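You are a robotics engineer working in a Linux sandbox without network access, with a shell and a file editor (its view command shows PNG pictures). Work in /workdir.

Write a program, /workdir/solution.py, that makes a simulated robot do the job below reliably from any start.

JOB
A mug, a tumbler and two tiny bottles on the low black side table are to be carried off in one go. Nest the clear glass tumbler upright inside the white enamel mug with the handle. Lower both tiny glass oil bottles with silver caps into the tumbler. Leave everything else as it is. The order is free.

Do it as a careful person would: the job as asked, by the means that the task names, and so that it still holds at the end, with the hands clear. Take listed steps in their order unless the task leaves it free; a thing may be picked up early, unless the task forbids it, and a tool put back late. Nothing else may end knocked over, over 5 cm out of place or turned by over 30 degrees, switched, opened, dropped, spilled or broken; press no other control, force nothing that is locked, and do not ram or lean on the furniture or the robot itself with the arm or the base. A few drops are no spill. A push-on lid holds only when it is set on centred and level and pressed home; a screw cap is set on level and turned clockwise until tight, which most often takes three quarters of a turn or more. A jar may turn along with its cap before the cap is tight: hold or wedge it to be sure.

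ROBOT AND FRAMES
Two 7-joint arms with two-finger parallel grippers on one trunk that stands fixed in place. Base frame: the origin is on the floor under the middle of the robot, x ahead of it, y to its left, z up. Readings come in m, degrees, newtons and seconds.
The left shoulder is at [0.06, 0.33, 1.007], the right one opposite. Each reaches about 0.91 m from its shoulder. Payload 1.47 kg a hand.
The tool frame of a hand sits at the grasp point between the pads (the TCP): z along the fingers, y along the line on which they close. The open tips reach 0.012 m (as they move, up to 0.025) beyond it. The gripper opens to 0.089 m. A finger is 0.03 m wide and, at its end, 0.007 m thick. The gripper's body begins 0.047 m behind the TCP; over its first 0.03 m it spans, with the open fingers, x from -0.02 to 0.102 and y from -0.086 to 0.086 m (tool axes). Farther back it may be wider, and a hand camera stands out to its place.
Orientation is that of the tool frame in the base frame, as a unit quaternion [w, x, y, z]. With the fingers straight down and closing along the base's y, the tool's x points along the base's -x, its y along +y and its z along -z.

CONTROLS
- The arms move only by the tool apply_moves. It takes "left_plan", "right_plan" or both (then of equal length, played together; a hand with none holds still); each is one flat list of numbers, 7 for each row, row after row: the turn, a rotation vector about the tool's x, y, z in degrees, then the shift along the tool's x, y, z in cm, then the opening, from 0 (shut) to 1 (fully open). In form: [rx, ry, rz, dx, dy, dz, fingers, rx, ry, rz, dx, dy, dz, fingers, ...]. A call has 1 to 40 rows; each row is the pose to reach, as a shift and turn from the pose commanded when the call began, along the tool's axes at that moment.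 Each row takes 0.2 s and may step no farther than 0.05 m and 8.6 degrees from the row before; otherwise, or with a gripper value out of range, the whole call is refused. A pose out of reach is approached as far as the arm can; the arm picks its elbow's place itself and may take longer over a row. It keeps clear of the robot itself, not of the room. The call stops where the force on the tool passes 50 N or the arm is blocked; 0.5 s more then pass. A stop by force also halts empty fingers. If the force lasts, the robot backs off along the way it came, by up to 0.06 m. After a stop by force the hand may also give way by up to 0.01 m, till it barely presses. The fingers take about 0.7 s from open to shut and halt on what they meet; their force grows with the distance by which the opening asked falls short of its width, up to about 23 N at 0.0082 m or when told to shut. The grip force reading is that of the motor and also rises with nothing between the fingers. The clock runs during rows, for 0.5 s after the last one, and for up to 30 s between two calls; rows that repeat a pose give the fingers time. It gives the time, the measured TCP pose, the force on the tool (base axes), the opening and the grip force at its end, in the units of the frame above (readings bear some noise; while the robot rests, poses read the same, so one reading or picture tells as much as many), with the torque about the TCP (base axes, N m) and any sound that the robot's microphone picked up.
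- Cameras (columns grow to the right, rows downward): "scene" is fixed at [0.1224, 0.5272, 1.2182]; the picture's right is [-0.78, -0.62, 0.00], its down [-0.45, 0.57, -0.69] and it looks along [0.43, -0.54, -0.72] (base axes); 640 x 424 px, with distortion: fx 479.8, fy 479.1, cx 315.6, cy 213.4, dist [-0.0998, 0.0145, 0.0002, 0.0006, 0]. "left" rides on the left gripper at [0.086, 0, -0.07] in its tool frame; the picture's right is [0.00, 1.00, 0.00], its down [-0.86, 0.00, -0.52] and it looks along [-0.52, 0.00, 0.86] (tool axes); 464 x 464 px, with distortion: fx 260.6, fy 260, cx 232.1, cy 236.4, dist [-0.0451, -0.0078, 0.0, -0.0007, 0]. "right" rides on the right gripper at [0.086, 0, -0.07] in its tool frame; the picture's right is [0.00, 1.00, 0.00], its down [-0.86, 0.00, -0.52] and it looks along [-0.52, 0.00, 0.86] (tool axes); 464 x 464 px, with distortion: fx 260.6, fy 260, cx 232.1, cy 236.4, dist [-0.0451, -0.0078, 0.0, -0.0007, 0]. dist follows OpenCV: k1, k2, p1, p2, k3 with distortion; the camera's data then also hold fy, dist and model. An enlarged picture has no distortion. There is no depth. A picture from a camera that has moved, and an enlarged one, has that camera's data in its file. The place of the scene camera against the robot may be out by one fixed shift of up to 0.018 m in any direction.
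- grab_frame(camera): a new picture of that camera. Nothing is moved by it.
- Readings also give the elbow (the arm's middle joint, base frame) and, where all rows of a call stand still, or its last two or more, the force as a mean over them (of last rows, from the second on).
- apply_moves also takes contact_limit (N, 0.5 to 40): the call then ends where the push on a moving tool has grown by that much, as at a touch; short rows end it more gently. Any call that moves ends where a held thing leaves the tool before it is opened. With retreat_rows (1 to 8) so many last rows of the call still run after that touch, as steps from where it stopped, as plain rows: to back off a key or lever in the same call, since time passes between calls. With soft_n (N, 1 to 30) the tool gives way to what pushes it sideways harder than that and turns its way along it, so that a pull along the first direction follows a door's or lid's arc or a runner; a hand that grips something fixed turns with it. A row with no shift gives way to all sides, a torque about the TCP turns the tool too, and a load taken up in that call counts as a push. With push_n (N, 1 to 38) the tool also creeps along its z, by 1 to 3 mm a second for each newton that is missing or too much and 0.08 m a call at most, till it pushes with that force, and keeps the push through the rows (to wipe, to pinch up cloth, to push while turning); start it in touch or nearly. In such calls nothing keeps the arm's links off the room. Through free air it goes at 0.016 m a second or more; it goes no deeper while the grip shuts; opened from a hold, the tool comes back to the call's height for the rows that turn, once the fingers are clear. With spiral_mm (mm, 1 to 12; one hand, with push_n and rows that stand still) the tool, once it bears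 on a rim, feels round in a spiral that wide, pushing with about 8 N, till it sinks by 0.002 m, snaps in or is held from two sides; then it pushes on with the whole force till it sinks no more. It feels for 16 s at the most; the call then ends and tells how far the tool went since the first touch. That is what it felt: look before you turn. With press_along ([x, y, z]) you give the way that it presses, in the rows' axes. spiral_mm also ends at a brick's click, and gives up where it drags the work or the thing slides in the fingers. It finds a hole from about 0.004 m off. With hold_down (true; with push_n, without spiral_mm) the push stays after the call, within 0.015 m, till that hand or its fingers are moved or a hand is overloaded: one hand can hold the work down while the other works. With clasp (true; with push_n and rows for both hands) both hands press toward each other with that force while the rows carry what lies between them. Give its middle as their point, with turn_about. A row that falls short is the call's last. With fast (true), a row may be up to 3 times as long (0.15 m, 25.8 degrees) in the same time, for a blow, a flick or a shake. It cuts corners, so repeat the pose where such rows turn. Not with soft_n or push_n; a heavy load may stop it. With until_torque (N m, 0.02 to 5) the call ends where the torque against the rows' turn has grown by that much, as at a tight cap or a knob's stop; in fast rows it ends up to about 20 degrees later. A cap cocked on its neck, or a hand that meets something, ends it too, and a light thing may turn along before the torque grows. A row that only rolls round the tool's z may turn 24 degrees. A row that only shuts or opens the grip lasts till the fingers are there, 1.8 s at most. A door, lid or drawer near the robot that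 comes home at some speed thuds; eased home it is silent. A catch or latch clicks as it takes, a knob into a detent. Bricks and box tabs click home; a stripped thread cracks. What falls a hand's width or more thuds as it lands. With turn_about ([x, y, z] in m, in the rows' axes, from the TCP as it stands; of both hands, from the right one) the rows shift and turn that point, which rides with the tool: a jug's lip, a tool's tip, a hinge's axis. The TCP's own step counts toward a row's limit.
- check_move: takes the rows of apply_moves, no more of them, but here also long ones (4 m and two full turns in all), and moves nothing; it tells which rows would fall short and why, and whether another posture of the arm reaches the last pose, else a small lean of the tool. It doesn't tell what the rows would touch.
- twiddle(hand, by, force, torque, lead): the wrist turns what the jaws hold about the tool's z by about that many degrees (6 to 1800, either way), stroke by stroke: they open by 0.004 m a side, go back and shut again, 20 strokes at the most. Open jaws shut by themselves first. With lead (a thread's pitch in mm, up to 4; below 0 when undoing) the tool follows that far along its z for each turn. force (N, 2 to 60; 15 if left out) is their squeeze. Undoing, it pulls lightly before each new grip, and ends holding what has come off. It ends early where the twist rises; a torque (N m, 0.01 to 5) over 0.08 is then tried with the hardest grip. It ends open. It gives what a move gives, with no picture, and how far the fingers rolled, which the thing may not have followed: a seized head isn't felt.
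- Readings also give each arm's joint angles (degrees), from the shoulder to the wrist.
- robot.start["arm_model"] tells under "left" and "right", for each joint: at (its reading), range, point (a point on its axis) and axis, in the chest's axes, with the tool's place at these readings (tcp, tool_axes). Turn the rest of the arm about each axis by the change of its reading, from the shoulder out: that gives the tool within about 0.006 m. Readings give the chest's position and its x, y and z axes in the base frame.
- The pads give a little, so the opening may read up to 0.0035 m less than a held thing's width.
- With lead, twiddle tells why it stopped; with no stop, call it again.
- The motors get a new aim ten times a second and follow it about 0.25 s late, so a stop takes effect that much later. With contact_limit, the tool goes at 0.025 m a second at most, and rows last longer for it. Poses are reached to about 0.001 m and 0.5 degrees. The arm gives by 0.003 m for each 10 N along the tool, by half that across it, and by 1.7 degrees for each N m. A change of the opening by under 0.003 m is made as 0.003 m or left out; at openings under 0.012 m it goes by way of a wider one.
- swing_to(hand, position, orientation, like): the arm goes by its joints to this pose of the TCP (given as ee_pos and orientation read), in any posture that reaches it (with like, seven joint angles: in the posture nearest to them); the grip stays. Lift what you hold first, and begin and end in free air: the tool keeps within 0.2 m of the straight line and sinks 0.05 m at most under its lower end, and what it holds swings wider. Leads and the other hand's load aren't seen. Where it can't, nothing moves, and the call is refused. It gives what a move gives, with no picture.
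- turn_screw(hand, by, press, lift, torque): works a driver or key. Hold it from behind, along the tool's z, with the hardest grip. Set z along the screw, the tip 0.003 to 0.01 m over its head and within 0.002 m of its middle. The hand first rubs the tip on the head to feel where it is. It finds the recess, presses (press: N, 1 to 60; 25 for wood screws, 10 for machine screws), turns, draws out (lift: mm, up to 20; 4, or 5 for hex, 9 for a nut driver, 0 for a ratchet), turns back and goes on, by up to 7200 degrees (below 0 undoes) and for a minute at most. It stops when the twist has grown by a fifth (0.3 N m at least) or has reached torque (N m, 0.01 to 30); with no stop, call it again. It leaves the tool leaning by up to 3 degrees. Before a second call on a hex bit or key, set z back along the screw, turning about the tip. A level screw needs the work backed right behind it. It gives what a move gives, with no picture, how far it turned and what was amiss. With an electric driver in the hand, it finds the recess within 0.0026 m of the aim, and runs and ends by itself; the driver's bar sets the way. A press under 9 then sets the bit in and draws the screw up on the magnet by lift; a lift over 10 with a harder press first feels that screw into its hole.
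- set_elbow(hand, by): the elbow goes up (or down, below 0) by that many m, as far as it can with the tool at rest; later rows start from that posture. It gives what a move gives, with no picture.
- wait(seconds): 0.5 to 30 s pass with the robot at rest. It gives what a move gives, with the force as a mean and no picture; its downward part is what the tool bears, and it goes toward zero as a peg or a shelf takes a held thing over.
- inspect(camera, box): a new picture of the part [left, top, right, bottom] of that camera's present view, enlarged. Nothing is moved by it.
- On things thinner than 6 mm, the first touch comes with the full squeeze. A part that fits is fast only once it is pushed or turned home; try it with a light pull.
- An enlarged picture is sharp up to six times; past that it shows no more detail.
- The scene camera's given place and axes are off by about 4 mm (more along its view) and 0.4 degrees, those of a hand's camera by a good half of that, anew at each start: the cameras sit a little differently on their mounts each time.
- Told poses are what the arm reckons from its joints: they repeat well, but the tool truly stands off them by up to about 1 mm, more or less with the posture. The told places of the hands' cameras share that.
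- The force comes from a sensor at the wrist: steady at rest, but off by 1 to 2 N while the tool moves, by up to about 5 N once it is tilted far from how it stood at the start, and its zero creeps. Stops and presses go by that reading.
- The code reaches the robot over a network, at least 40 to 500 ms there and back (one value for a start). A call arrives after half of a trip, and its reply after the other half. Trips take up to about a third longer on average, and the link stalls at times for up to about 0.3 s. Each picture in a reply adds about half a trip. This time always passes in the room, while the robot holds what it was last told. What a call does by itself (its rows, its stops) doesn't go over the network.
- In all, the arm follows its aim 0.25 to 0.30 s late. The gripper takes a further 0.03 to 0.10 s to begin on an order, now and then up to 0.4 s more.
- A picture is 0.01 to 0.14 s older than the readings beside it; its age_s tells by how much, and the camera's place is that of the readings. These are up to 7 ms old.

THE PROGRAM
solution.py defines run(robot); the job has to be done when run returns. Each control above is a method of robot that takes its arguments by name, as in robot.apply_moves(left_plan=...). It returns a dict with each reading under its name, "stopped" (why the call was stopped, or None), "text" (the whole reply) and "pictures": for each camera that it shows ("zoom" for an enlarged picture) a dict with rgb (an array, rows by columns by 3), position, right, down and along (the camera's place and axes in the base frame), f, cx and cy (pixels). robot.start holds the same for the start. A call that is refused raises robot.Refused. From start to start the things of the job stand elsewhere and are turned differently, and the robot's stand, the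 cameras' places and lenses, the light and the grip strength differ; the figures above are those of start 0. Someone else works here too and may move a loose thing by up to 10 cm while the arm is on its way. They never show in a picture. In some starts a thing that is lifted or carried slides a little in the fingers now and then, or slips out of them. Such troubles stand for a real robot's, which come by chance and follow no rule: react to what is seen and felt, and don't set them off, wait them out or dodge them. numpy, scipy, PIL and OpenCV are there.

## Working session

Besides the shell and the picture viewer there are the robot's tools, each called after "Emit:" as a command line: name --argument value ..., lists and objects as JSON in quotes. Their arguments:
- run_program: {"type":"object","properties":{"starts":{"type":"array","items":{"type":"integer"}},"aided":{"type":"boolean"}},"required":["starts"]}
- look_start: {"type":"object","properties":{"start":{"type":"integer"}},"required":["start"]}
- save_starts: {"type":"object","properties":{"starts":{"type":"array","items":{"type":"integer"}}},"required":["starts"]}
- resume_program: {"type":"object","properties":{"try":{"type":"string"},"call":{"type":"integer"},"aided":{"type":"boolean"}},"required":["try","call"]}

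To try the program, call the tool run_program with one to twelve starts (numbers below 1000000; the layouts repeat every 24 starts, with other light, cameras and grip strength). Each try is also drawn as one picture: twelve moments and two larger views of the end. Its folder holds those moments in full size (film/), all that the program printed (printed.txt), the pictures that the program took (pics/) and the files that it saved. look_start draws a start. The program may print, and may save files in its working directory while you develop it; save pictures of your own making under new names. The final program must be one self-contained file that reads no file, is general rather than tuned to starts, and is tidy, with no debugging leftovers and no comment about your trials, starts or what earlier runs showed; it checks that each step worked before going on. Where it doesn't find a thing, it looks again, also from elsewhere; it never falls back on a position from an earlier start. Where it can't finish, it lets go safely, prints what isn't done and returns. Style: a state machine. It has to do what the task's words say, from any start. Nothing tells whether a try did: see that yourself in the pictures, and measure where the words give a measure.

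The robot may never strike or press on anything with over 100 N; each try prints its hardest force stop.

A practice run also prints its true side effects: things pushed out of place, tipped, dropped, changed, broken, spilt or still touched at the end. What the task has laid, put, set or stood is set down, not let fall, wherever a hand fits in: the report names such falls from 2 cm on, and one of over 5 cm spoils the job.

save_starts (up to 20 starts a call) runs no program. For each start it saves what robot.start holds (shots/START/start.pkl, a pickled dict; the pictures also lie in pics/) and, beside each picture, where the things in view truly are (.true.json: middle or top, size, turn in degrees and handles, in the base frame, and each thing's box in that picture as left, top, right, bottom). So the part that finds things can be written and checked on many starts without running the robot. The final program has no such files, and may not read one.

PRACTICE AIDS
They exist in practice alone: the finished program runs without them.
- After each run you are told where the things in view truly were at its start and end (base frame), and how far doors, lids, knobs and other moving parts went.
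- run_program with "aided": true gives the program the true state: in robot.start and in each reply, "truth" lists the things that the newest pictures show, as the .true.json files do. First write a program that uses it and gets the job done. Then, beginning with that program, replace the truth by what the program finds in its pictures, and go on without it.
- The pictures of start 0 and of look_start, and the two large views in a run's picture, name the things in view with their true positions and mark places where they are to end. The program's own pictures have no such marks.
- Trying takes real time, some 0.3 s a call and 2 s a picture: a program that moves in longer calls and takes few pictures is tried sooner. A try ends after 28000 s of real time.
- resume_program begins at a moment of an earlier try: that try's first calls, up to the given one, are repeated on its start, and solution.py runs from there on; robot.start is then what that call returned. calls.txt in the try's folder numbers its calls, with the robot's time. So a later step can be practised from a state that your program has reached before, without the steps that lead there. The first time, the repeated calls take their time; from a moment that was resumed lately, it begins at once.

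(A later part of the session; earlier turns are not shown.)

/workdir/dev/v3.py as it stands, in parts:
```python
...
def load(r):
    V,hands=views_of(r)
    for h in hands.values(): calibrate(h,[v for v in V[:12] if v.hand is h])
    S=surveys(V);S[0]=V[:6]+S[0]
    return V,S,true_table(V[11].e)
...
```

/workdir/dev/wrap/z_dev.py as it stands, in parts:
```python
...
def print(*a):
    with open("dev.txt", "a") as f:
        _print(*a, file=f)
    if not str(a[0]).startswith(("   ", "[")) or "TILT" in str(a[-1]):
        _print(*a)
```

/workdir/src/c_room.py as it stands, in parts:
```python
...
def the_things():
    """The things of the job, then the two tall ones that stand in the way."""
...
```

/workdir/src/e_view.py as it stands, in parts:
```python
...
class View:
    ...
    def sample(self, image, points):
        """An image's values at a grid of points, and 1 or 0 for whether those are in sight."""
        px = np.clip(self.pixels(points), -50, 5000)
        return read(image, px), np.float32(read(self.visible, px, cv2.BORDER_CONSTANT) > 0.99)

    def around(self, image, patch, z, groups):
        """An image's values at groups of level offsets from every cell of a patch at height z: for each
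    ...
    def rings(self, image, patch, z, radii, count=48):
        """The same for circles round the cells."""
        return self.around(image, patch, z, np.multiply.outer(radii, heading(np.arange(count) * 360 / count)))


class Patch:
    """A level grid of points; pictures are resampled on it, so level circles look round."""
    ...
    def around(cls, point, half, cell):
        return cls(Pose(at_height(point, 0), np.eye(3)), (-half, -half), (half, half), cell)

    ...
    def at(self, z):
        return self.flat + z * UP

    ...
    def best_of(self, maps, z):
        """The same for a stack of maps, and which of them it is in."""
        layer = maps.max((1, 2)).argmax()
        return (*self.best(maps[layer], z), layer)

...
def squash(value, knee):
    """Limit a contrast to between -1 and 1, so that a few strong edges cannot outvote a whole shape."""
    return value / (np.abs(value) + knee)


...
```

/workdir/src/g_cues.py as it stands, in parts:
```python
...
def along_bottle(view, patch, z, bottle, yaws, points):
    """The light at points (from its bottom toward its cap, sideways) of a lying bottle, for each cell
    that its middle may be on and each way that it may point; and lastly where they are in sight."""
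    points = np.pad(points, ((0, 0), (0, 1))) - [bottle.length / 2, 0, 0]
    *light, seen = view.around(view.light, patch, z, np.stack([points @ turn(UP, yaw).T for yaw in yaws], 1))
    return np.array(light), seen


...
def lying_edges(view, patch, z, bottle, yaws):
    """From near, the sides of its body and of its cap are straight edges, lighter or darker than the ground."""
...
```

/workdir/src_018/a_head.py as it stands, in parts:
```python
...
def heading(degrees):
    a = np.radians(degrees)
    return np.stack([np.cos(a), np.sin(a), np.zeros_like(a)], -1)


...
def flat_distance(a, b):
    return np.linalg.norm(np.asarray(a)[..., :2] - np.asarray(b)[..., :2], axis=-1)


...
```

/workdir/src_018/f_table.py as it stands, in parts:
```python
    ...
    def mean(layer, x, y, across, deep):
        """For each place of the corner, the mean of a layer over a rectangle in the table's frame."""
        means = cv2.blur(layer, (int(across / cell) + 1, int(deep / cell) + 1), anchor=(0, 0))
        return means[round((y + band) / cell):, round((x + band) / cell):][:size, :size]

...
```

```bash
cd /workdir/runs; for s in 135 137 138; do echo "=== $s"; cat 020_start$s/dev.txt | cut -c1-220 | awk 'NR<=45'; done; cat ../dev/mc.py; cat ../dev/data2.py ../dev/v3.py ../dev/v10.py
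```

```text
=== 135
   table [0.122 0.266 0.   ] -45.0
   survey mug [1 1 0] tumbler [1 2 0] tall bottle [-1  1  0] short bottle [-2  1  0] tube [ -2   3 -26] massager [1 0 0]
[46] plan tumbler seat left 0.012 5 12 [ 36  24   0 157  -4  12   0]
   confirm True tumbler [ 0 -1  0] 0.4
   confirm True mug [ 1 -1  0] 0.49
   creep True tool yaw -40 foot 0.485 (np.float64(0.485), array([-0.7,  0.9]), 0, -140.0, 137.0) 617.4:-2.6 .. 571.6:-2.7 570.7:-2.7 569.8:-2.6 569.5:-1.4
   creep True tool yaw -27 foot 0.4871 (np.float64(0.487), array([-0.9, -0.3]), 0, -127.0, 138.0) 582.3:-2.7 .. 573.5:-2.5 573.1:-2.5 572.1:-2.5 571.6:-1.5
   creep True tool yaw -34 foot 0.49 (np.float64(0.49), array([-0.7,  0.9]), 0, -134.0, 137.0) 582.1:-2.7 .. 576.3:-2.7 575.5:-2.7 574.6:-2.4 574.5:-0.4
   creep False tool yaw -47 foot 0.4756 (np.float64(0.475), array([-1.5,  1.1]), 0, -147.0, 136.0) 581.1:-3.6 .. 561.5:-2.8 560.7:-2.8 560.7:-2.8 560.1:-2.7
   let go tumbler [0.0819 0.2577 0.4721] true [0.0807 0.2576 0.472 ]
   confirm True tumbler [ 1  0 -1] 0.39
   confirm True mug [ 1 -1  0] 0.72
[192] plan tall bottle stand right 0.0053 80 35 [ 34  59   0 130  -1 -44   0]
   confirm True tall bottle [0 0 0] 0.6
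   forced drop tall bottle (np.float64(0.024), np.str_('grip')) [0.554 0.024 0.526]
grip: the tall bottle slipped out of the fingers (forced)
   survey mug [1 0 0] tumbler [ 1 -1 -1] tall bottle None short bottle [-1  0  0] tube [  0  -3 -26] massager [-33 -15   0]
   confirm True mug [0 0 0] 0.72
   confirm True tumbler [ 1  0 -1] 0.41
   lying? False [0.082 0.258 0.482] tall bottle None 0.1
   into tall bottle None short bottle [-1  0  0] None
   lying? True [0.484 0.158 0.45 ] tall bottle [5 3 4] tilt 90 yaw -55.0 LYING 36 0.63
choose: no hand can take the short bottle to where it belongs
   survey mug [1 0 0] tumbler [ 1 -1 -1] tall bottle [ -2 -34   4] tilt 90 yaw -55.0 short bottle [11 59  0] tube [  0   1 -26] massager [-33 -15   0]
   confirm True mug [-1  2  0] 0.68
   confirm True tumbler [0 1 1] 0.41
   into tall bottle [ -2 -34   4] tilt 90 yaw -55.0 short bottle [11 59  0] None
[305] plan tall bottle stand right 0.0146 55 35 [ 46  59   0 127  31 -40   6]
   confirm True tall bottle [  4 -40   4] tilt 90 yaw -55.0 0.57
[322] plan tall bottle stand right 0.0132 55 45 [ 47  68   0 126  31 -56  10]
   confirm True tall bottle [  0 -42   4] tilt 90 yaw -55.0 0.61
grip: the fingers did not close on the tall bottle as they should
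   survey mug [0 1 0] tumbler [ 0  0 -1] tall bottle None short bottle [-2  1  0] tube [ -2  -1 -26] massager [-33 -15   0]
   confirm True mug [-1  1  0] 0.7
   confirm True tumbler [ 0 -1  1] 0.38
   lying? False [0.081 0.257 0.484] tall bottle None 0.09
   into tall bottle None short bottle [-2  1  0] None
   lying? True [0.484 0.158 0.45 ] tall bottle [6 2 4] tilt 90 yaw -55.0 LYING 36 0.6
choose: no hand can take the short bottle to where it belongs
   survey mug [1 0 0] tumbler [ 1 -1 -1] tall bottle None short bottle [-2  1  0] tube [  0  -3 -26] massager [-33 -15   0]
   confirm True mug [0 2 0] 0.69
   confirm True tumbler [1 1 1] 0.44
   lying? False [0.08  0.259 0.484] tall bottle None 0.11
   into tall bottle None short bottle [-2  1  0] None
   lying? True [0.482 0.16  0.45 ] tall bottle [5 3 4] tilt 90 yaw -55.0 LYING 36 0.59
=== 137
   table [0.159 0.371 0.   ] -45.0
   survey mug [0 1 0] tumbler [1 1 0] tall bottle [-2  1  0] short bottle [-4  0  0] tube [ -2   1 -26] massager [ 0 -1  0]
[42] plan tumbler seat left 0.012 25 0 [  5  29   0 146   0   5 -15]
   confirm True tumbler [ 1 -1  0] 0.48
   confirm True mug [-1  0  0] 0.5
   creep True tool yaw -20 foot 0.4954 (np.float64(0.492), array([0.7, 0.3]), 4, -32.0, 135.0) 618.1:-3.0 .. 582.7:-2.8 581.6:-2.7 581.0:-2.6 580.3:-2.3
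   creep True tool yaw -7 foot 0.4835 (np.float64(0.481), array([-0.3,  0.3]), 4, -19.0, 135.0) 582.3:-2.7 .. 570.5:-2.5 569.8:-2.5 569.0:-2.6 568.4:-2.1
   creep True tool yaw -14 foot 0.4905 (np.float64(0.488), array([-0.3,  0.3]), 4, -26.0, 135.0) 582.9:-2.9 .. 576.9:-2.9 575.9:-2.7 575.9:-2.8 575.4:-1.6
   creep True tool yaw -27 foot 0.4927 (np.float64(0.49), array([0.1, 0.7]), 4, -39.0, 133.0) 582.4:-2.7 .. 580.2:-2.6 579.3:-2.8 578.4:-2.7 577.6:-2.2
   creep True tool yaw -7 foot 0.49 (np.float64(0.487), array([0.9, 0.5]), 4, -19.0, 134.0) 583.0:-2.9 .. 577.6:-2.7 576.5:-2.6 575.9:-2.4 574.9:-2.4
   let go tumbler [0.0823 0.2588 0.4816] true [0.0787 0.256  0.478 ]
   confirm True tumbler [ 2 -1  3] 0.42
   confirm True mug [-1  0  0] 0.66
[170] plan tall bottle stand right 0.0054 80 45 [ 45  69   0 112  10 -46   0]
   confirm True tall bottle [0 1 0] 0.57
   let go tall bottle [0.4496 0.055  0.4502] true [0.4499 0.0545 0.45  ]
   confirm True tall bottle [0 0 0] 0.5
[209] plan tall bottle lower left 0.012 -60 0 [ 29  45   0 115   0  20 -76]
   confirm True tall bottle [-1 -1  0] 0.46
   forced drop tall bottle (np.float64(0.016), np.str_('carry')) [0.544 0.297 0.642]
carry: the tall bottle slipped out of the fingers (forced)
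   survey mug [1 1 0] tumbler [2 0 0] tall bottle None short bottle [-2  1  0] tube [ -2   5 -26] massager [ 0 -1  0]
   confirm True mug [-2 -1  0] 0.71
   confirm True tumbler [ 1 -1  0] 0.44
   lying? False [0.08  0.256 0.482] tall bottle None 0.09
   into tall bottle None short bottle [-2  1  0] None
   lying? True [0.36  0.266 0.45 ] tall bottle [2 3 3] tilt 90 yaw 160.0 LYING 69 0.43
[296] plan short bottle stand left 0.0102 55 55 [ 59  82   0  94  72 -54  -5]
   confirm True short bottle [ 0 -1  0] 0.47
   let go short bottle [0.475  0.0809 0.45  ] true [0.4754 0.0814 0.45  ]
   confirm True short bottle [-1 -1  0] 0.5
[330] plan short bottle lower left 0.012 -60 0 [ 29  45   0 121   0  14 -76]
   confirm True short bottle [-1  0  0] 0.46
   forced drop short bottle (np.float64(0.016), np.str_('grip')) [0.549 0.099 0.611]
grip: the short bottle slipped out of the fingers (forced)
   survey mug [0 1 0] tumbler [ 1 -1  0] tall bottle None short bottle None tube [ -2   5 -26] massager [-2 -2  0]
   confirm True mug [-1  0  0] 0.69
   confirm True tumbler [ 1 -2  2] 0.41
   lying? False [0.081 0.255 0.484] tall bottle None 0.11
   lying? False [0.081 0.255 0.484] short bottle None 0.3
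   into tall bottle None short bottle None None
   lying? True [0.36  0.266 0.45 ] tall bottle [2 4 3] tilt 90 yaw 160.0 LYING 72 0.49
   lying? True [0.512 0.174 0.45 ] short bottle [-3 -3  3] tilt 90 yaw 108.0 LYING -159 0.73
choose: no hand can take the tall bottle to where it belongs
   survey mug [0 1 0] tumbler [ 1 -1  0] tall bottle None short bottle None tube [ -2   1 -26] massager [-2 -2  0]
=== 138
   table [0.153 0.229 0.   ] -45.0
   survey mug [-2  1  0] tumbler [0 1 0] tall bottle [ 0 -1  0] short bottle [-2  0  0] tube [ -2   2 -26] massager [ 2 -2  0]
[46] plan tumbler seat left 0.012 -95 0 [  40   28    0  151    0    1 -100]
   confirm True tumbler [0 0 0] 0.37
   confirm True mug [-1  1  0] 0.54
   creep True tool yaw -95 foot 0.4837 (np.float64(0.483), array([-0.3,  0.3]), 0, 89.0, 135.0) 618.3:-2.4 .. 570.0:-2.2 569.1:-2.2 568.7:-1.8 568.7:-1.8
   creep True tool yaw -82 foot 0.4871 (np.float64(0.487), array([-1.3,  1.3]), 1, 102.0, 135.0) 582.2:-2.4 .. 574.0:-2.4 572.8:-2.4 572.2:-1.9 572.1:-0.1
   creep True tool yaw -89 foot 0.4897 (np.float64(0.489), array([-1.1,  0.5]), 1, 95.0, 134.0) 582.8:-2.2 .. 576.5:-2.3 575.7:-2.3 574.8:-2.3 574.7:-0.4
   creep False tool yaw -102 foot 0.4747 (np.float64(0.474), array([-1.1,  0.5]), 1, 82.0, 134.0) 583.2:-3.0 .. 562.0:-2.5 561.0:-2.4 560.3:-2.3 559.7:-2.3
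   let go tumbler [0.0821 0.257  0.4718] true [0.0822 0.2572 0.471 ]
   confirm True tumbler [0 0 0] 0.48
   confirm True mug [-2  0  0] 0.67
[216] plan tall bottle stand right 0.0043 75 35 [ 29  59   0 128  -1 -42   0]
   confirm True tall bottle [-1  0  0] 0.59
   forced drop tall bottle (np.float64(0.024), np.str_('carry')) [ 0.541 -0.057  0.521]
carry: the tall bottle slipped out of the fingers (forced)
   survey mug [-1  2  0] tumbler [0 1 0] tall bottle None short bottle [-1  1  0] tube [ -2   2 -26] massager [ 2 -2  0]
   confirm True mug [-2  2  0] 0.69
   confirm True tumbler [-1  1  2] 0.4
   lying? False [0.081 0.258 0.484] tall bottle None 0.1
   into tall bottle None short bottle [-1  1  0] None
   lying? True [0.48  0.088 0.45 ] tall bottle [4 3 2] tilt 90 yaw -59.0 LYING 30 0.36
[304] plan tall bottle stand right 0.0108 75 45 [ 29  70   0 123   0 -58   0]
   lying? True [0.481 0.089 0.45 ] tall bottle [5 3 2] tilt 90 yaw -59.0 LYING 30 0.66
   confirm True tall bottle [5 3 2] tilt 90 yaw -59.0 LYING 30 0.66
   let go tall bottle [0.1755 0.1811 0.45  ] true [0.177  0.1752 0.448 ]
   lying? True [0.175 0.181 0.45 ] tall bottle [3 5 1] tilt 90 yaw -30.0 LYING 60 0.68
   confirm True tall bottle [3 5 1] tilt 90 yaw -30.0 LYING 60 0.68
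[358] plan short bottle stand right 0.0132 55 55 [ 40  80   0 118  25 -70   9]
   confirm True short bottle [-1  1  0] 0.52
   let go short bottle [0.1993 0.0545 0.4501] true [0.1989 0.0557 0.45  ]
   confirm True short bottle [ 0 -1  0] 0.49
[401] plan short bottle lower left 0.012 75 0 [ 37  36   0 149   0  -5  67]
   confirm True short bottle [0 0 0] 0.36
   forced drop short bottle (np.float64(0.016), np.str_('carry')) [0.33  0.204 0.624]
carry: the short bottle slipped out of the fingers (forced)
   survey mug [-1  0  0] tumbler [ 0 -1  0] tall bottle None short bottle [-1  0  0] tube [ -2   2 -26] massager [ 2 -2  0]
   confirm True mug [-2  1  0] 0.69
   confirm True tumbler [-1  1  2] 0.41
   lying? False [0.081 0.257 0.484] tall bottle None 0.09
   into tall bottle None short bottle [-1  0  0] None
   lying? True [0.172 0.18  0.45 ] tall bottle [3 5 1] tilt 90 yaw -30.0 LYING 60 0.4
[486] plan short bottle lower left 0.012 15 0 [ 69  52 -43 156 -62 -37  66]
   confirm True short bottle [1 0 0] 0.4
   confirm True mug [0 1 0] 0.46
from fake import *
rng=np.random.default_rng(int(sys.argv[2]) if len(sys.argv)>2 else 0)
def setup(n,sd=0.0015):
    f=Fake(n);j=Job(f);j.sight.find_table([]);j.sight.find_things([])
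    T=j.room.table
    j.room.table=Pose(T.to_base([0.002+sd*rng.normal(),sd*rng.normal(),0]),turn(UP,0.2*rng.normal())@T.R)
    for t in j.things: t.foot=t.foot+[-0.001+sd*rng.normal(),sd*rng.normal(),0]
    for h in j.hands: j.rest(h)
    return j
if __name__=='__main__':
  for n in map(int,sys.argv[1].split(',')):
    o=[]
    for k in range(6):
        j=setup(n);j.tumbler.foot=j.mug.foot+0.021*UP;t=time.time()
        a=j.plan(j.fetching(j.tall));j.tall.foot=j.tumbler.foot+[0.017,0,0.011];b=j.plan(j.fetching(j.short))
        o.append('/'.join(f"{1000*x.margin:.1f}"+(f"{x.hand.name[0]}{np.degrees(x.posture[2]):.0f},{np.degrees(x.posture[4]):.0f}" if x.hand else '') for x in(a,b)))
    print(n,j.room.table.p.round(2),*o,round(time.time()-t,1))
import glob,pickle,numpy as np,cv2,time,sys
from lib import *
load_src(globals(),'j')
RUNS=sorted(glob.glob('/workdir/runs/01[45]_start*'))
class H:
    def __init__(s,name): s.name=name;s.load=None
def views_of(r):
    hands={n:H(n) for n in('left','right')};V=[]
    for e in pickle.load(open(r+'/log.pkl','rb')):
        v=View.__new__(View);h=hands[e['hand']]
        v.rgb=e['rgb'].astype(np.float32);v.tool=Pose(*e['tool']);v.focal=e['focal'];v.centre=e['centre'];v.dist=e['dist']
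        if not hasattr(h,'camera'): h.camera=Pose(v.tool.to_local(e['told'][0]),v.tool.R.T@e['told'][1])
        v.hand=h;v.light=np.log(v.rgb.mean(2)+12.0);v.visible=e['visible'].astype(np.float32);v.e=e;V.append(v)
    return V,hands
def calibrated(r):
    V,hands=views_of(r)
    for h in hands.values(): calibrate(h,[v for v in V[:10] if v.hand is h])
    return V,hands
def true_table(e):
    R=turn(UP,-45);return Pose(at_height(e['known']['mug'][0],0)-R@[0.085,0.258,0],R)
from data2 import *
from multiprocessing import Pool
def surveys(V):
    out=[];cur=[]
    for v in V:
        if v.e['kind']=='survey':
            cur.append(v)
            if len(cur)==6: out.append(cur);cur=[]
    return out
def load(r):
    V,hands=views_of(r)
    for h in hands.values(): calibrate(h,[v for v in V[:12] if v.hand is h])
    S=surveys(V);S[0]=V[:6]+S[0]
    return V,S,true_table(V[11].e)
def job(r):
    V,S,T=load(r);out=[]
    patch=Patch(T,(0,0),(0.55,0.33),0.00125)
    for k,views in enumerate(S):
        kn=views[-1].e['known'];mug=kn['mug'][0];tum=kn['tumbler'][0]
        rims=sum(glass_line(v,patch,0.542) for v in views)
        near=flat_distance(patch.flat,tum)<0.02
        ok=(flat_distance(patch.flat,mug)>0.075)
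        s,f=patch.best(rims*ok*~near,0.45)
        ok2=ok&(flat_distance(patch.flat,T.to_base([.496,.213,0]))>0.07)&(flat_distance(patch.flat,T.to_base([.35,.098,0]))>0.06)&(from_boxes(T.to_local(patch.at(0.45)),FURNITURE[1:])>0.03)
        s2,f2=patch.best(rims*ok2*~near,0.45)
        ax=Patch.around(mug,0.004,0.00125)
        n=[ax.best(sum(glass_line(v,ax,z+0.092) for v in views),z)[0] for z in 0.45+NESTED_FEET]
        out.append(f"{r[-8:]} {k} nested {tum[2]>0.46} true {(rims*near*ok).max():.2f} false {s:.2f} {T.to_local(f)[:2].round(2)} false2 {s2:.2f} {T.to_local(f2)[:2].round(2)} | nest {max(n):.2f} {np.argmax(n)}")
    return out
if __name__=='__main__':
    with Pool(4) as p:
        for o in p.map(job,sorted(glob.glob('/workdir/runs/01[678]_start*'))): print('\n'.join(o))
from v3 import *
tiles=[]
things={t.name:t for t in the_things()}
yaws=np.arange(0,360,3)
def show(v,c,z,names,half,tag):
    P=Patch.around(c,0.045,0.0004)
    im=np.clip(1.3*np.dstack([v.sample(v.rgb[...,k],P.at(z))[0] for k in range(3)]),0,255).astype(np.uint8).copy()
    p=Patch.around(c,half,0.0005)
    for n in names:
        s,f,l=p.best_of(lying_edges(v,p,z,things[n],yaws),0.45)
        a=(f-c)[:2]/0.0004+112;d=heading(yaws[l])[:2]*things[n].length/2/0.0004
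        cv2.arrowedLine(im,tuple((a-d).astype(int).tolist()),tuple((a+d).astype(int).tolist()),(255,0,0) if n[0]=='t' else (0,255,0),1)
        tag+=f" {n[0]}{s:.2f}"
    im[:20]=0;cv2.putText(im,tag,(3,15),0,0.5,(255,255,0),1);tiles.append(im)
for r in sorted(glob.glob('/workdir/runs/019*')):
    V,S,T=load(r);k=0
    for v in V:
        n=v.e['thing']
        if n and 'bottle' in n and v.e['kind'] in('approach','stand'):
            if v.e['known'][n][1]>45 or (k:=k+1)==3: show(v,v.e['expected'],0.462,['tall bottle','short bottle'],0.013,r[-3:]+n[0])
    C=[v for i,v in enumerate(V) if v.e['kind']=='check' and V[i-1].e['kind']=='check' and V[i-2].e['kind']=='check']
    for v in C[1:][-2:]:
        tum=v.e['known']['tumbler'][0];show(v,tum,tum[2]+0.023,['tall bottle','short bottle'],0.02,r[-3:])
tiles+=[tiles[0]*0]*(-len(tiles)%7)
cv2.imwrite('t.png',np.vstack([np.hstack(tiles[i:i+7]) for i in range(0,len(tiles),7)])[...,::-1])
```

```bash
cd /workdir/runs; grep -h -c "" 01[4-8]_start*/printed.txt | wc -l; grep -H -E "slipped|not where|met something|stopped|not close|no hand|no clear|not seen|does not go" 01[0-8]_start*/printed.txt | cut -c1-150 | sort | uniq -c | sort -k2 | head -60
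cd /workdir/dev; cat > v12.py <<'E'
from v3 import *
tiles=[]
things={t.name:t for t in the_things()}
yaws=np.arange(0,360,3)
def show(v,c,z,names,tag):
    P=Patch.around(c,0.045,0.0004)
    im=np.clip(1.1*np.dstack([v.sample(v.rgb[...,k],P.at(z))[0] for k in range(3)]),0,255).astype(np.uint8).copy()
    for n in names:
        half=0.036-things[n].length/2
        p=Patch.around(c,half,0.0005)
        s,f,l=p.best_of(lying_edges(v,p,z,things[n],yaws)*(flat_distance(p.flat,c)<half),0.45)
        a=(f-c)[:2]/0.0004+112;d=heading(yaws[l])[:2]*things[n].length/2/0.0004
        cv2.arrowedLine(im,tuple((a-d).astype(int).tolist()),tuple((a+d).astype(int).tolist()),(255,0,0) if n[0]=='t' else (0,255,0),1)
        tag+=f" {n[0]}{s:.2f}"
    im[:20]=0;cv2.putText(im,tag,(3,15),0,0.5,(255,255,0),1);return im
def job(r):
    V,S,T=load(r);out=[];last=None
    C=[v for i,v in enumerate(V) if v.e['kind']=='check' and V[i-1].e['kind']=='check' and V[i-2].e['kind']=='check' and V[i-3].e['kind']!='check']
    for v in C:
        kn=v.e['known'];tum=kn['tumbler'][0]
        st=''.join((n[0].upper() if kn[n][1]<45 else n[0]) for n in('tall bottle','short bottle') if flat_distance(kn[n][0],tum)<0.04)
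        if st!=last and st: out.append(show(v,tum,tum[2]+0.023,['tall bottle','short bottle'],r[-3:]+' '+st))
        last=st
    return out
if __name__=='__main__':
    with Pool(4) as p: tiles=sum(p.map(job,sorted(glob.glob('/workdir/runs/019*')+glob.glob('/workdir/runs/020*'))),[])
    tiles+=[tiles[0]*0]*(-len(tiles)%6)
    cv2.imwrite('t.png',np.vstack([np.hstack(tiles[i:i+6]) for i in range(0,len(tiles),6)])[...,::-1])
E
python3 v12.py
```

```text
29
      1 010_start3/printed.txt:nest: the left hand was stopped: stopped in row 8 (left hand): the held thing left the tool; the commanded pose is now the meas
      1 010_start9/printed.txt:nest: no hand can take the tumbler to where it belongs
      4 010_start9/printed.txt:nest: the fingers met something on their way to the tumbler
      1 014_start0/printed.txt:grip: the tumbler slipped out of the fingers
      1 014_start3/printed.txt:grip: the tumbler slipped out of the fingers
      1 014_start9/printed.txt:approach: the tumbler is not where it was
      1 016_start99/printed.txt:approach: the tumbler is not where it was
      1 017_start99/printed.txt:approach: the tumbler is not where it was
      1 018_start120/printed.txt:choose: no hand can take the tumbler to where it belongs
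      1 018_start127/printed.txt:approach: the tumbler is not where it was
      1 018_start127/printed.txt:grip: the tumbler slipped out of the fingers
      1 018_start129/printed.txt:approach: the tumbler is not where it was
      1 018_start135/printed.txt:choose: no hand can take the tumbler to where it belongs
      1 018_start135/printed.txt:grip: the short bottle slipped out of the fingers
      2 018_start135/printed.txt:grip: the tumbler slipped out of the fingers
      1 018_start135/printed.txt:survey: not seen: tall bottle, short bottle
      5 018_start135/printed.txt:survey: not seen: tumbler, tall bottle, short bottle
      1 018_start138/printed.txt:approach: the tumbler is not where it was
```

View /workdir/dev/t.png

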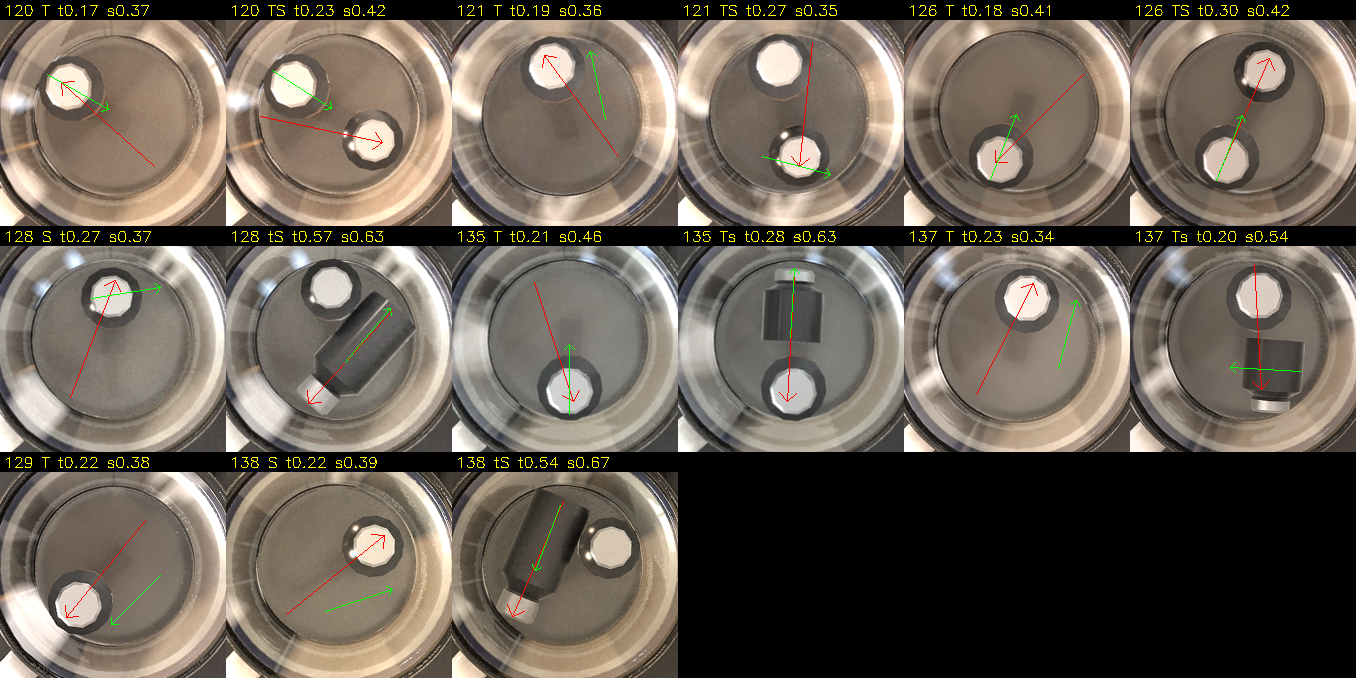

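```bash
cd /workdir/runs; ls | cut -d_ -f1 | uniq -c | tr '\n' ' '; echo; grep -H -E "slipped|left the tool" 0[01]*_start*/printed.txt | grep -v forced | cut -c1-150
```

```text
      1 003       1 004       1 005       1 006       1 007       1 008       1 009       4 010       1 011       1 012       4 013       4 014       8 015       4 016       1 017      12 018       6 019       6 020 
008_start0/printed.txt:nest: the left hand was stopped: stopped in row 5 (left hand): the held thing left the tool; the commanded pose is now the meas
010_start3/printed.txt:nest: the left hand was stopped: stopped in row 8 (left hand): the held thing left the tool; the commanded pose is now the meas
014_start0/printed.txt:grip: the tumbler slipped out of the fingers
014_start3/printed.txt:grip: the tumbler slipped out of the fingers
018_start127/printed.txt:grip: the tumbler slipped out of the fingers
018_start135/printed.txt:grip: the tumbler slipped out of the fingers
018_start135/printed.txt:grip: the tumbler slipped out of the fingers
018_start135/printed.txt:grip: the short bottle slipped out of the fingers
019_start120/printed.txt:grip: the tall bottle slipped out of the fingers
019_start120/printed.txt:grip: the short bottle slipped out of the fingers
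019_start135/printed.txt:grip: the short bottle slipped out of the fingers
```

```bash
cd /workdir/dev; cat sub.py fake.py | head -120; cat > v13.py <<'E'
from v3 import *
things={t.name:t for t in the_things()}
def dark_spot(view, patch, z):
    *circles, _ = view.rings(view.light, patch, z, (0.002, 0.006), 12)
    return np.median(circles) - np.max(circles, (0, 1))
def job(r):
    V,S,T=load(r);out=[];last=None
    C=[v for i,v in enumerate(V) if v.e['kind']=='check' and V[i-1].e['kind']=='check' and V[i-2].e['kind']=='check' and V[i-3].e['kind']!='check']
    for v in C:
        kn=v.e['known'];tum=kn['tumbler'][0]
        st=''.join((n[0].upper() if kn[n][1]<45 else n[0]) for n in('tall bottle','short bottle') if flat_distance(kn[n][0],tum)<0.04)
        if st!=last:
            p=Patch.around(tum,0.022,0.0005);d=dark_spot(v,p,tum[2]+0.023)*(flat_distance(p.flat,tum)<0.022)
            out.append(f"{r[-3:]} {st:2} {d.max():.2f}")
        last=st
    return out
if __name__=='__main__':
    with Pool(4) as p: print(*sum(p.map(job,sorted(glob.glob('/workdir/runs/019*')+glob.glob('/workdir/runs/020*'))),[]),sep=' | ')
E
python3 v13.py
```

```text
def sub(p,*pairs):
    p=p if p.startswith('/') else '/workdir/src/'+p;s=open(p).read()
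    for a,b in zip(pairs[::2],pairs[1::2]):
        assert a in s,(p,a)
        s=s.replace(a,b)
    open(p,'w').write(s)
"""kinematic fake robot for dry runs of the planner"""
import sys,time
from lib import *
load_src(globals())
class Fake:
    class Refused(Exception): pass
    def __init__(s,n):
        s.start=start(n);s.n=n;s.st=dict(s.start);s.truth=truth(n)
        ch=Pose(np.array(s.st['chest position']),np.array(s.st['chest axes']).T)
        s.arm={h:Arm(s.st['arm_model'][h],ch) for h in('left','right')};s.log=[];s.t=0
    def put(s,h,q):
        P=s.arm[h].pose(q);s.st[h+'_ee_pos']=P.p.tolist();s.st[h+'_orientation']=np.roll(Rot.from_matrix(P.R).as_quat(),1).tolist();s.st[h+'_joint angles']=np.degrees(q).tolist();s.st['stopped']=None
    def swing_to(s,hand,position,orientation,like):
        s.put(hand,np.radians(like));s.log.append('s');return dict(s.st)
    def apply_moves(s,left_plan=None,right_plan=None,contact_limit=None):
        h='left' if left_plan else 'right';rows=np.reshape(left_plan or right_plan,(-1,7))
        q=np.radians(s.st[h+'_joint angles']);P=s.arm[h].pose(q)
        assert len(rows)<=40
        pr=np.zeros(7)
        for r in rows:
            assert np.linalg.norm(r[3:6]-pr[3:6])<5 and (Rot.from_rotvec(r[:3],degrees=True).inv()*Rot.from_rotvec(pr[:3],degrees=True)).magnitude()*57.3<8.6
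            pr=r
            q,ok=s.arm[h].solve(P.to_base(r[3:6]/100)[None],(P.R@Rot.from_rotvec(r[:3],degrees=True).as_matrix())[None],q[None]);q=q[0]
            if not ok[0]: print('   SHORT',h)
        s.put(h,q);o=rows[-1,6]*FULL_OPEN
        s.st[h+'_opening']=o+0.008 if min(abs(o-w+SQUEEZE) for w in(0.08,0.024,0.016))<1e-4 else o
        s.st[h+'_mean force']=[0,0,0]
        s.log.append('m');return dict(s.st)
    def grab_frame(s,camera): s.log.append('G');return dict(s.st)
    def inspect(s,camera,box): s.log.append('Z');return dict(s.st,pictures={'zoom':s.start['pictures'][camera]})
def _true(self):
    k={}
    for t in self.hands[0].robot.truth:
        n=t['name']
        if n=='small oil bottle': n='tall bottle' if max(t['size'])>0.03 else 'short bottle'
        if n=='enamel mug': k['mug']=at_height(t['centre'],0.45)-0.016*heading(t['yaw'])
        else: k[n]=at_height(t['centre'],0.45)
    return k
def _table(self,views):
    R=turn(UP,-45);self.room.table=Pose(at_height(_true(self)['mug'],0)-R@[0.085,0.258,0],R)
def _things(self,views):
    k=_true(self);k.update(tube=self.room.on_table(0.35,0.098),massager=self.room.on_table(0.496,0.213))
    k.update({n:self.room.on_table(*p) for n,p in MOVED.items()})
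    for t in self.room.things:
        if t.foot is None: t.foot=k[t.name]
def _confirm(self,hand,thing):
    if thing.name.endswith('bottle') and thing.foot[2]<0.455: thing.foot[2]=0.45
    if thing.name=='tumbler' and thing.foot[2]>0.455: thing.foot[2]=0.471
    return True
MOVED={}
Sight.find_table,Sight.find_things,Sight.confirm=_table,_things,_confirm
Sight.look_into=lambda *a:[]
Sight.bare_around=lambda self,spots:flat_distance(spots,self.room.on_table(0.127,0.118))-0.04
_choose=Job.choose
def choose(j):
    r=_choose(j)
    if r.__name__=='approach': print('  plan',j.transfer.thing.name,j.transfer.finish.__name__,j.hand.name,round(j.transfer.margin,4),round(bearing(j.transfer.grasp.R[:,0])+45),round(np.degrees(np.arccos(-j.transfer.grasp.R[2,2]))),np.degrees(j.transfer.posture).round().astype(int))
    return r
Job.choose=choose
Job.recover=lambda self:None
if __name__=='__main__':
  for n in map(int,sys.argv[1:]):
    t=time.time();f=Fake(n);print('=== start',n);j=Job(f);j.run()
    print(''.join(f.log),round(time.time()-t,1))
120    0.11 | 120 T  0.18 | 120 TS 0.14 | 121    0.05 | 121 T  0.06 | 121 TS 0.05 | 126    0.07 | 126 T  0.11 | 126 TS 0.07 | 128    0.07 | 128 S  0.06 | 128 tS 0.07 | 135    0.06 | 135 T  0.05 | 135 Ts 0.23 | 137    0.11 | 137 T  0.16 | 137 Ts 0.19 | 129    0.06 | 129 T  0.08 | 132    0.06 | 134    0.03 | 135    0.06 | 137    0.07 | 138    0.05 | 138 S  0.03 | 138 tS 0.05
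```

```bash
cd /workdir/dev; cat > v14.py <<'E'
from v3 import *
things={t.name:t for t in the_things()}
yaws=np.arange(0,360,3)
def variants(view, patch, z, bottle, yaws):
    sides = [(along, bottle.radius) for along in np.linspace(0.001, 0.77 * bottle.neck, 6)]
    sides += [(along, 0.0073) for along in np.linspace(bottle.neck + 0.002, bottle.length - 0.001, 3)]
    points = [(along, side * (off + step)) for step in (-0.0008, 0.0008) for along, off in sides for side in (-1, 1)]
    light, seen = along_bottle(view, patch, z, bottle, yaws, points)
    inner, outer = light.reshape(2, len(sides), 2, *seen.shape)
    steps = squash(inner - outer, 0.1)
    body, cap = (np.abs(part.mean(0)) - part.std(0) for part in np.split(steps, [6]))
    a=seen * (0.7 * body.min(0) + 0.3 * cap.mean(0))
    sb=(-steps[:6].mean(0)-steps[:6].std(0))
    b=seen * (0.7 * sb.min(0) + 0.3 * cap.mean(0))
    pts=[(al,s) for al in np.linspace(0.003,0.7*bottle.neck,3) for s in(-0.005,0.005)]+[((bottle.neck+bottle.length)/2+0.0005,s) for s in(-0.003,0,0.003)]
    l,_=along_bottle(view, patch, z, bottle, yaws, pts)
    shine=squash(l[6:].mean(0)-np.sort(l[:6],0)[-2],0.15)
    c=a*np.clip(shine/0.5,0,1)
    d=b*np.clip(shine/0.5,0,1)
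    return a,b,c,d
def job(r):
    V,S,T=load(r);out=[];last=None
    C=[v for i,v in enumerate(V) if v.e['kind']=='check' and V[i-1].e['kind']=='check' and V[i-2].e['kind']=='check' and V[i-3].e['kind']!='check']
    def sc(v,c,z,n,half):
        p=Patch.around(c,half,0.0005);res=[p.best_of(m*(flat_distance(p.flat,c)<half),0.45) for m in variants(v,p,z,things[n],yaws)]
        return ' '.join(f"{s:.2f}" for s,f,l in res)+f" yaw {yaws[res[0][2]]},{yaws[res[2][2]]}"
    for v in C:
        kn=v.e['known'];tum=kn['tumbler'][0]
        st=''.join((n[0].upper() if kn[n][1]<45 else n[0]) for n in('tall bottle','short bottle') if flat_distance(kn[n][0],tum)<0.04)
        if st!=last and st:
            out.append(f"{r[-12:]} in {st:2} | "+' | '.join(sc(v,tum,tum[2]+0.023,n,0.036-things[n].length/2) for n in('tall bottle','short bottle')))
        last=st
    seen=set()
    for v in V:
        n=v.e['thing']
        if n and 'bottle' in n and v.e['kind'] in('approach','stand','search') :
            k=v.e['known'][n];true=k[1]>45 and flat_distance(k[0],v.e['expected'])<0.015
            key=(n,v.e['kind'],*v.e['expected'][:2].round(2))
            if (true or v.e['kind']=='search') and key not in seen:
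                seen.add(key);out.append(f"{r[-12:]} table {n[0]} {v.e['kind'][:3]} {true} | "+sc(v,v.e['expected'],0.462,n,0.013))
    return out
if __name__=='__main__':
    with Pool(4) as p: print(*sorted(sum(p.map(job,sorted(glob.glob('/workdir/runs/019*')+glob.glob('/workdir/runs/020*'))),[]),key=lambda s:s[13:30]),sep='\n')
E
python3 v14.py
```

```text
020_start138 in S  | 0.22 0.22 0.22 0.22 yaw 321,321 | 0.39 0.30 0.28 0.28 yaw 342,357
019_start128 in S  | 0.27 0.27 0.27 0.27 yaw 291,291 | 0.37 0.37 0.35 0.35 yaw 351,249
019_start120 in T  | 0.17 0.17 0.17 0.17 yaw 222,222 | 0.37 0.37 0.32 0.32 yaw 30,264
019_start126 in T  | 0.18 0.15 0.18 0.15 yaw 135,135 | 0.41 0.41 0.29 0.28 yaw 291,141
019_start121 in T  | 0.19 0.19 0.19 0.19 yaw 234,234 | 0.36 0.29 0.28 0.28 yaw 258,243
019_start135 in T  | 0.21 0.19 0.21 0.19 yaw 72,72 | 0.46 0.46 0.30 0.23 yaw 270,132
020_start129 in T  | 0.22 0.22 0.22 0.22 yaw 129,129 | 0.38 0.37 0.29 0.28 yaw 135,180
019_start137 in T  | 0.23 0.17 0.23 0.17 yaw 297,297 | 0.34 0.33 0.28 0.28 yaw 285,159
019_start120 in TS | 0.23 0.23 0.23 0.23 yaw 12,12 | 0.42 0.42 0.31 0.29 yaw 33,87
019_start121 in TS | 0.27 0.27 0.27 0.27 yaw 96,96 | 0.35 0.30 0.32 0.30 yaw 15,315
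019_start126 in TS | 0.30 0.30 0.26 0.23 yaw 294,288 | 0.42 0.42 0.34 0.30 yaw 291,246
019_start137 in Ts | 0.20 0.20 0.20 0.20 yaw 87,264 | 0.54 0.54 0.54 0.54 yaw 183,183
019_start135 in Ts | 0.28 0.28 0.28 0.28 yaw 93,93 | 0.63 0.63 0.63 0.63 yaw 273,273
020_start138 in tS | 0.54 0.54 0.54 0.54 yaw 114,114 | 0.67 0.67 0.61 0.61 yaw 111,291
019_start128 in tS | 0.57 0.57 0.57 0.57 yaw 132,132 | 0.63 0.63 0.63 0.63 yaw 309,309
019_start135 table s app True | 0.76 0.34 0.76 0.34 yaw 258,258
019_start137 table s app True | 0.62 0.25 0.62 0.22 yaw 18,18
019_start137 table s app True | 0.74 0.40 0.74 0.40 yaw 30,30
020_start134 table s sea False | 0.28 0.28 0.23 0.18 yaw 231,336
020_start137 table s sea True | 0.73 0.27 0.73 0.27 yaw 201,201
019_start137 table s sta True | 0.37 0.28 0.37 0.28 yaw 30,30
019_start128 table t app True | 0.45 0.45 0.45 0.45 yaw 162,162
020_start134 table t app True | 0.51 0.19 0.51 0.19 yaw 36,36
020_start138 table t app True | 0.66 0.23 0.66 0.22 yaw 30,30
020_start138 table t app True | 0.51 0.16 0.51 0.16 yaw 60,60
020_start132 table t sea True | 0.42 0.21 0.42 0.21 yaw 33,33
020_start134 table t sea True | 0.43 0.22 0.43 0.17 yaw 39,39
020_start134 table t sea True | 0.62 0.18 0.62 0.18 yaw 51,51
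020_start135 table t sea True | 0.63 0.21 0.63 0.21 yaw 36,36
020_start135 table t sea True | 0.59 0.17 0.59 0.17 yaw 36,36
020_start135 table t sea True | 0.55 0.18 0.55 0.18 yaw 33,33
020_start137 table t sea True | 0.43 0.38 0.43 0.38 yaw 69,72
020_start138 table t sea True | 0.36 0.20 0.36 0.19 yaw 30,30
020_start138 table t sea True | 0.40 0.28 0.40 0.19 yaw 60,60
020_start134 table t sta True | 0.67 0.21 0.67 0.21 yaw 51,51
020_start138 table t sta True | 0.68 0.21 0.68 0.20 yaw 60,60
```

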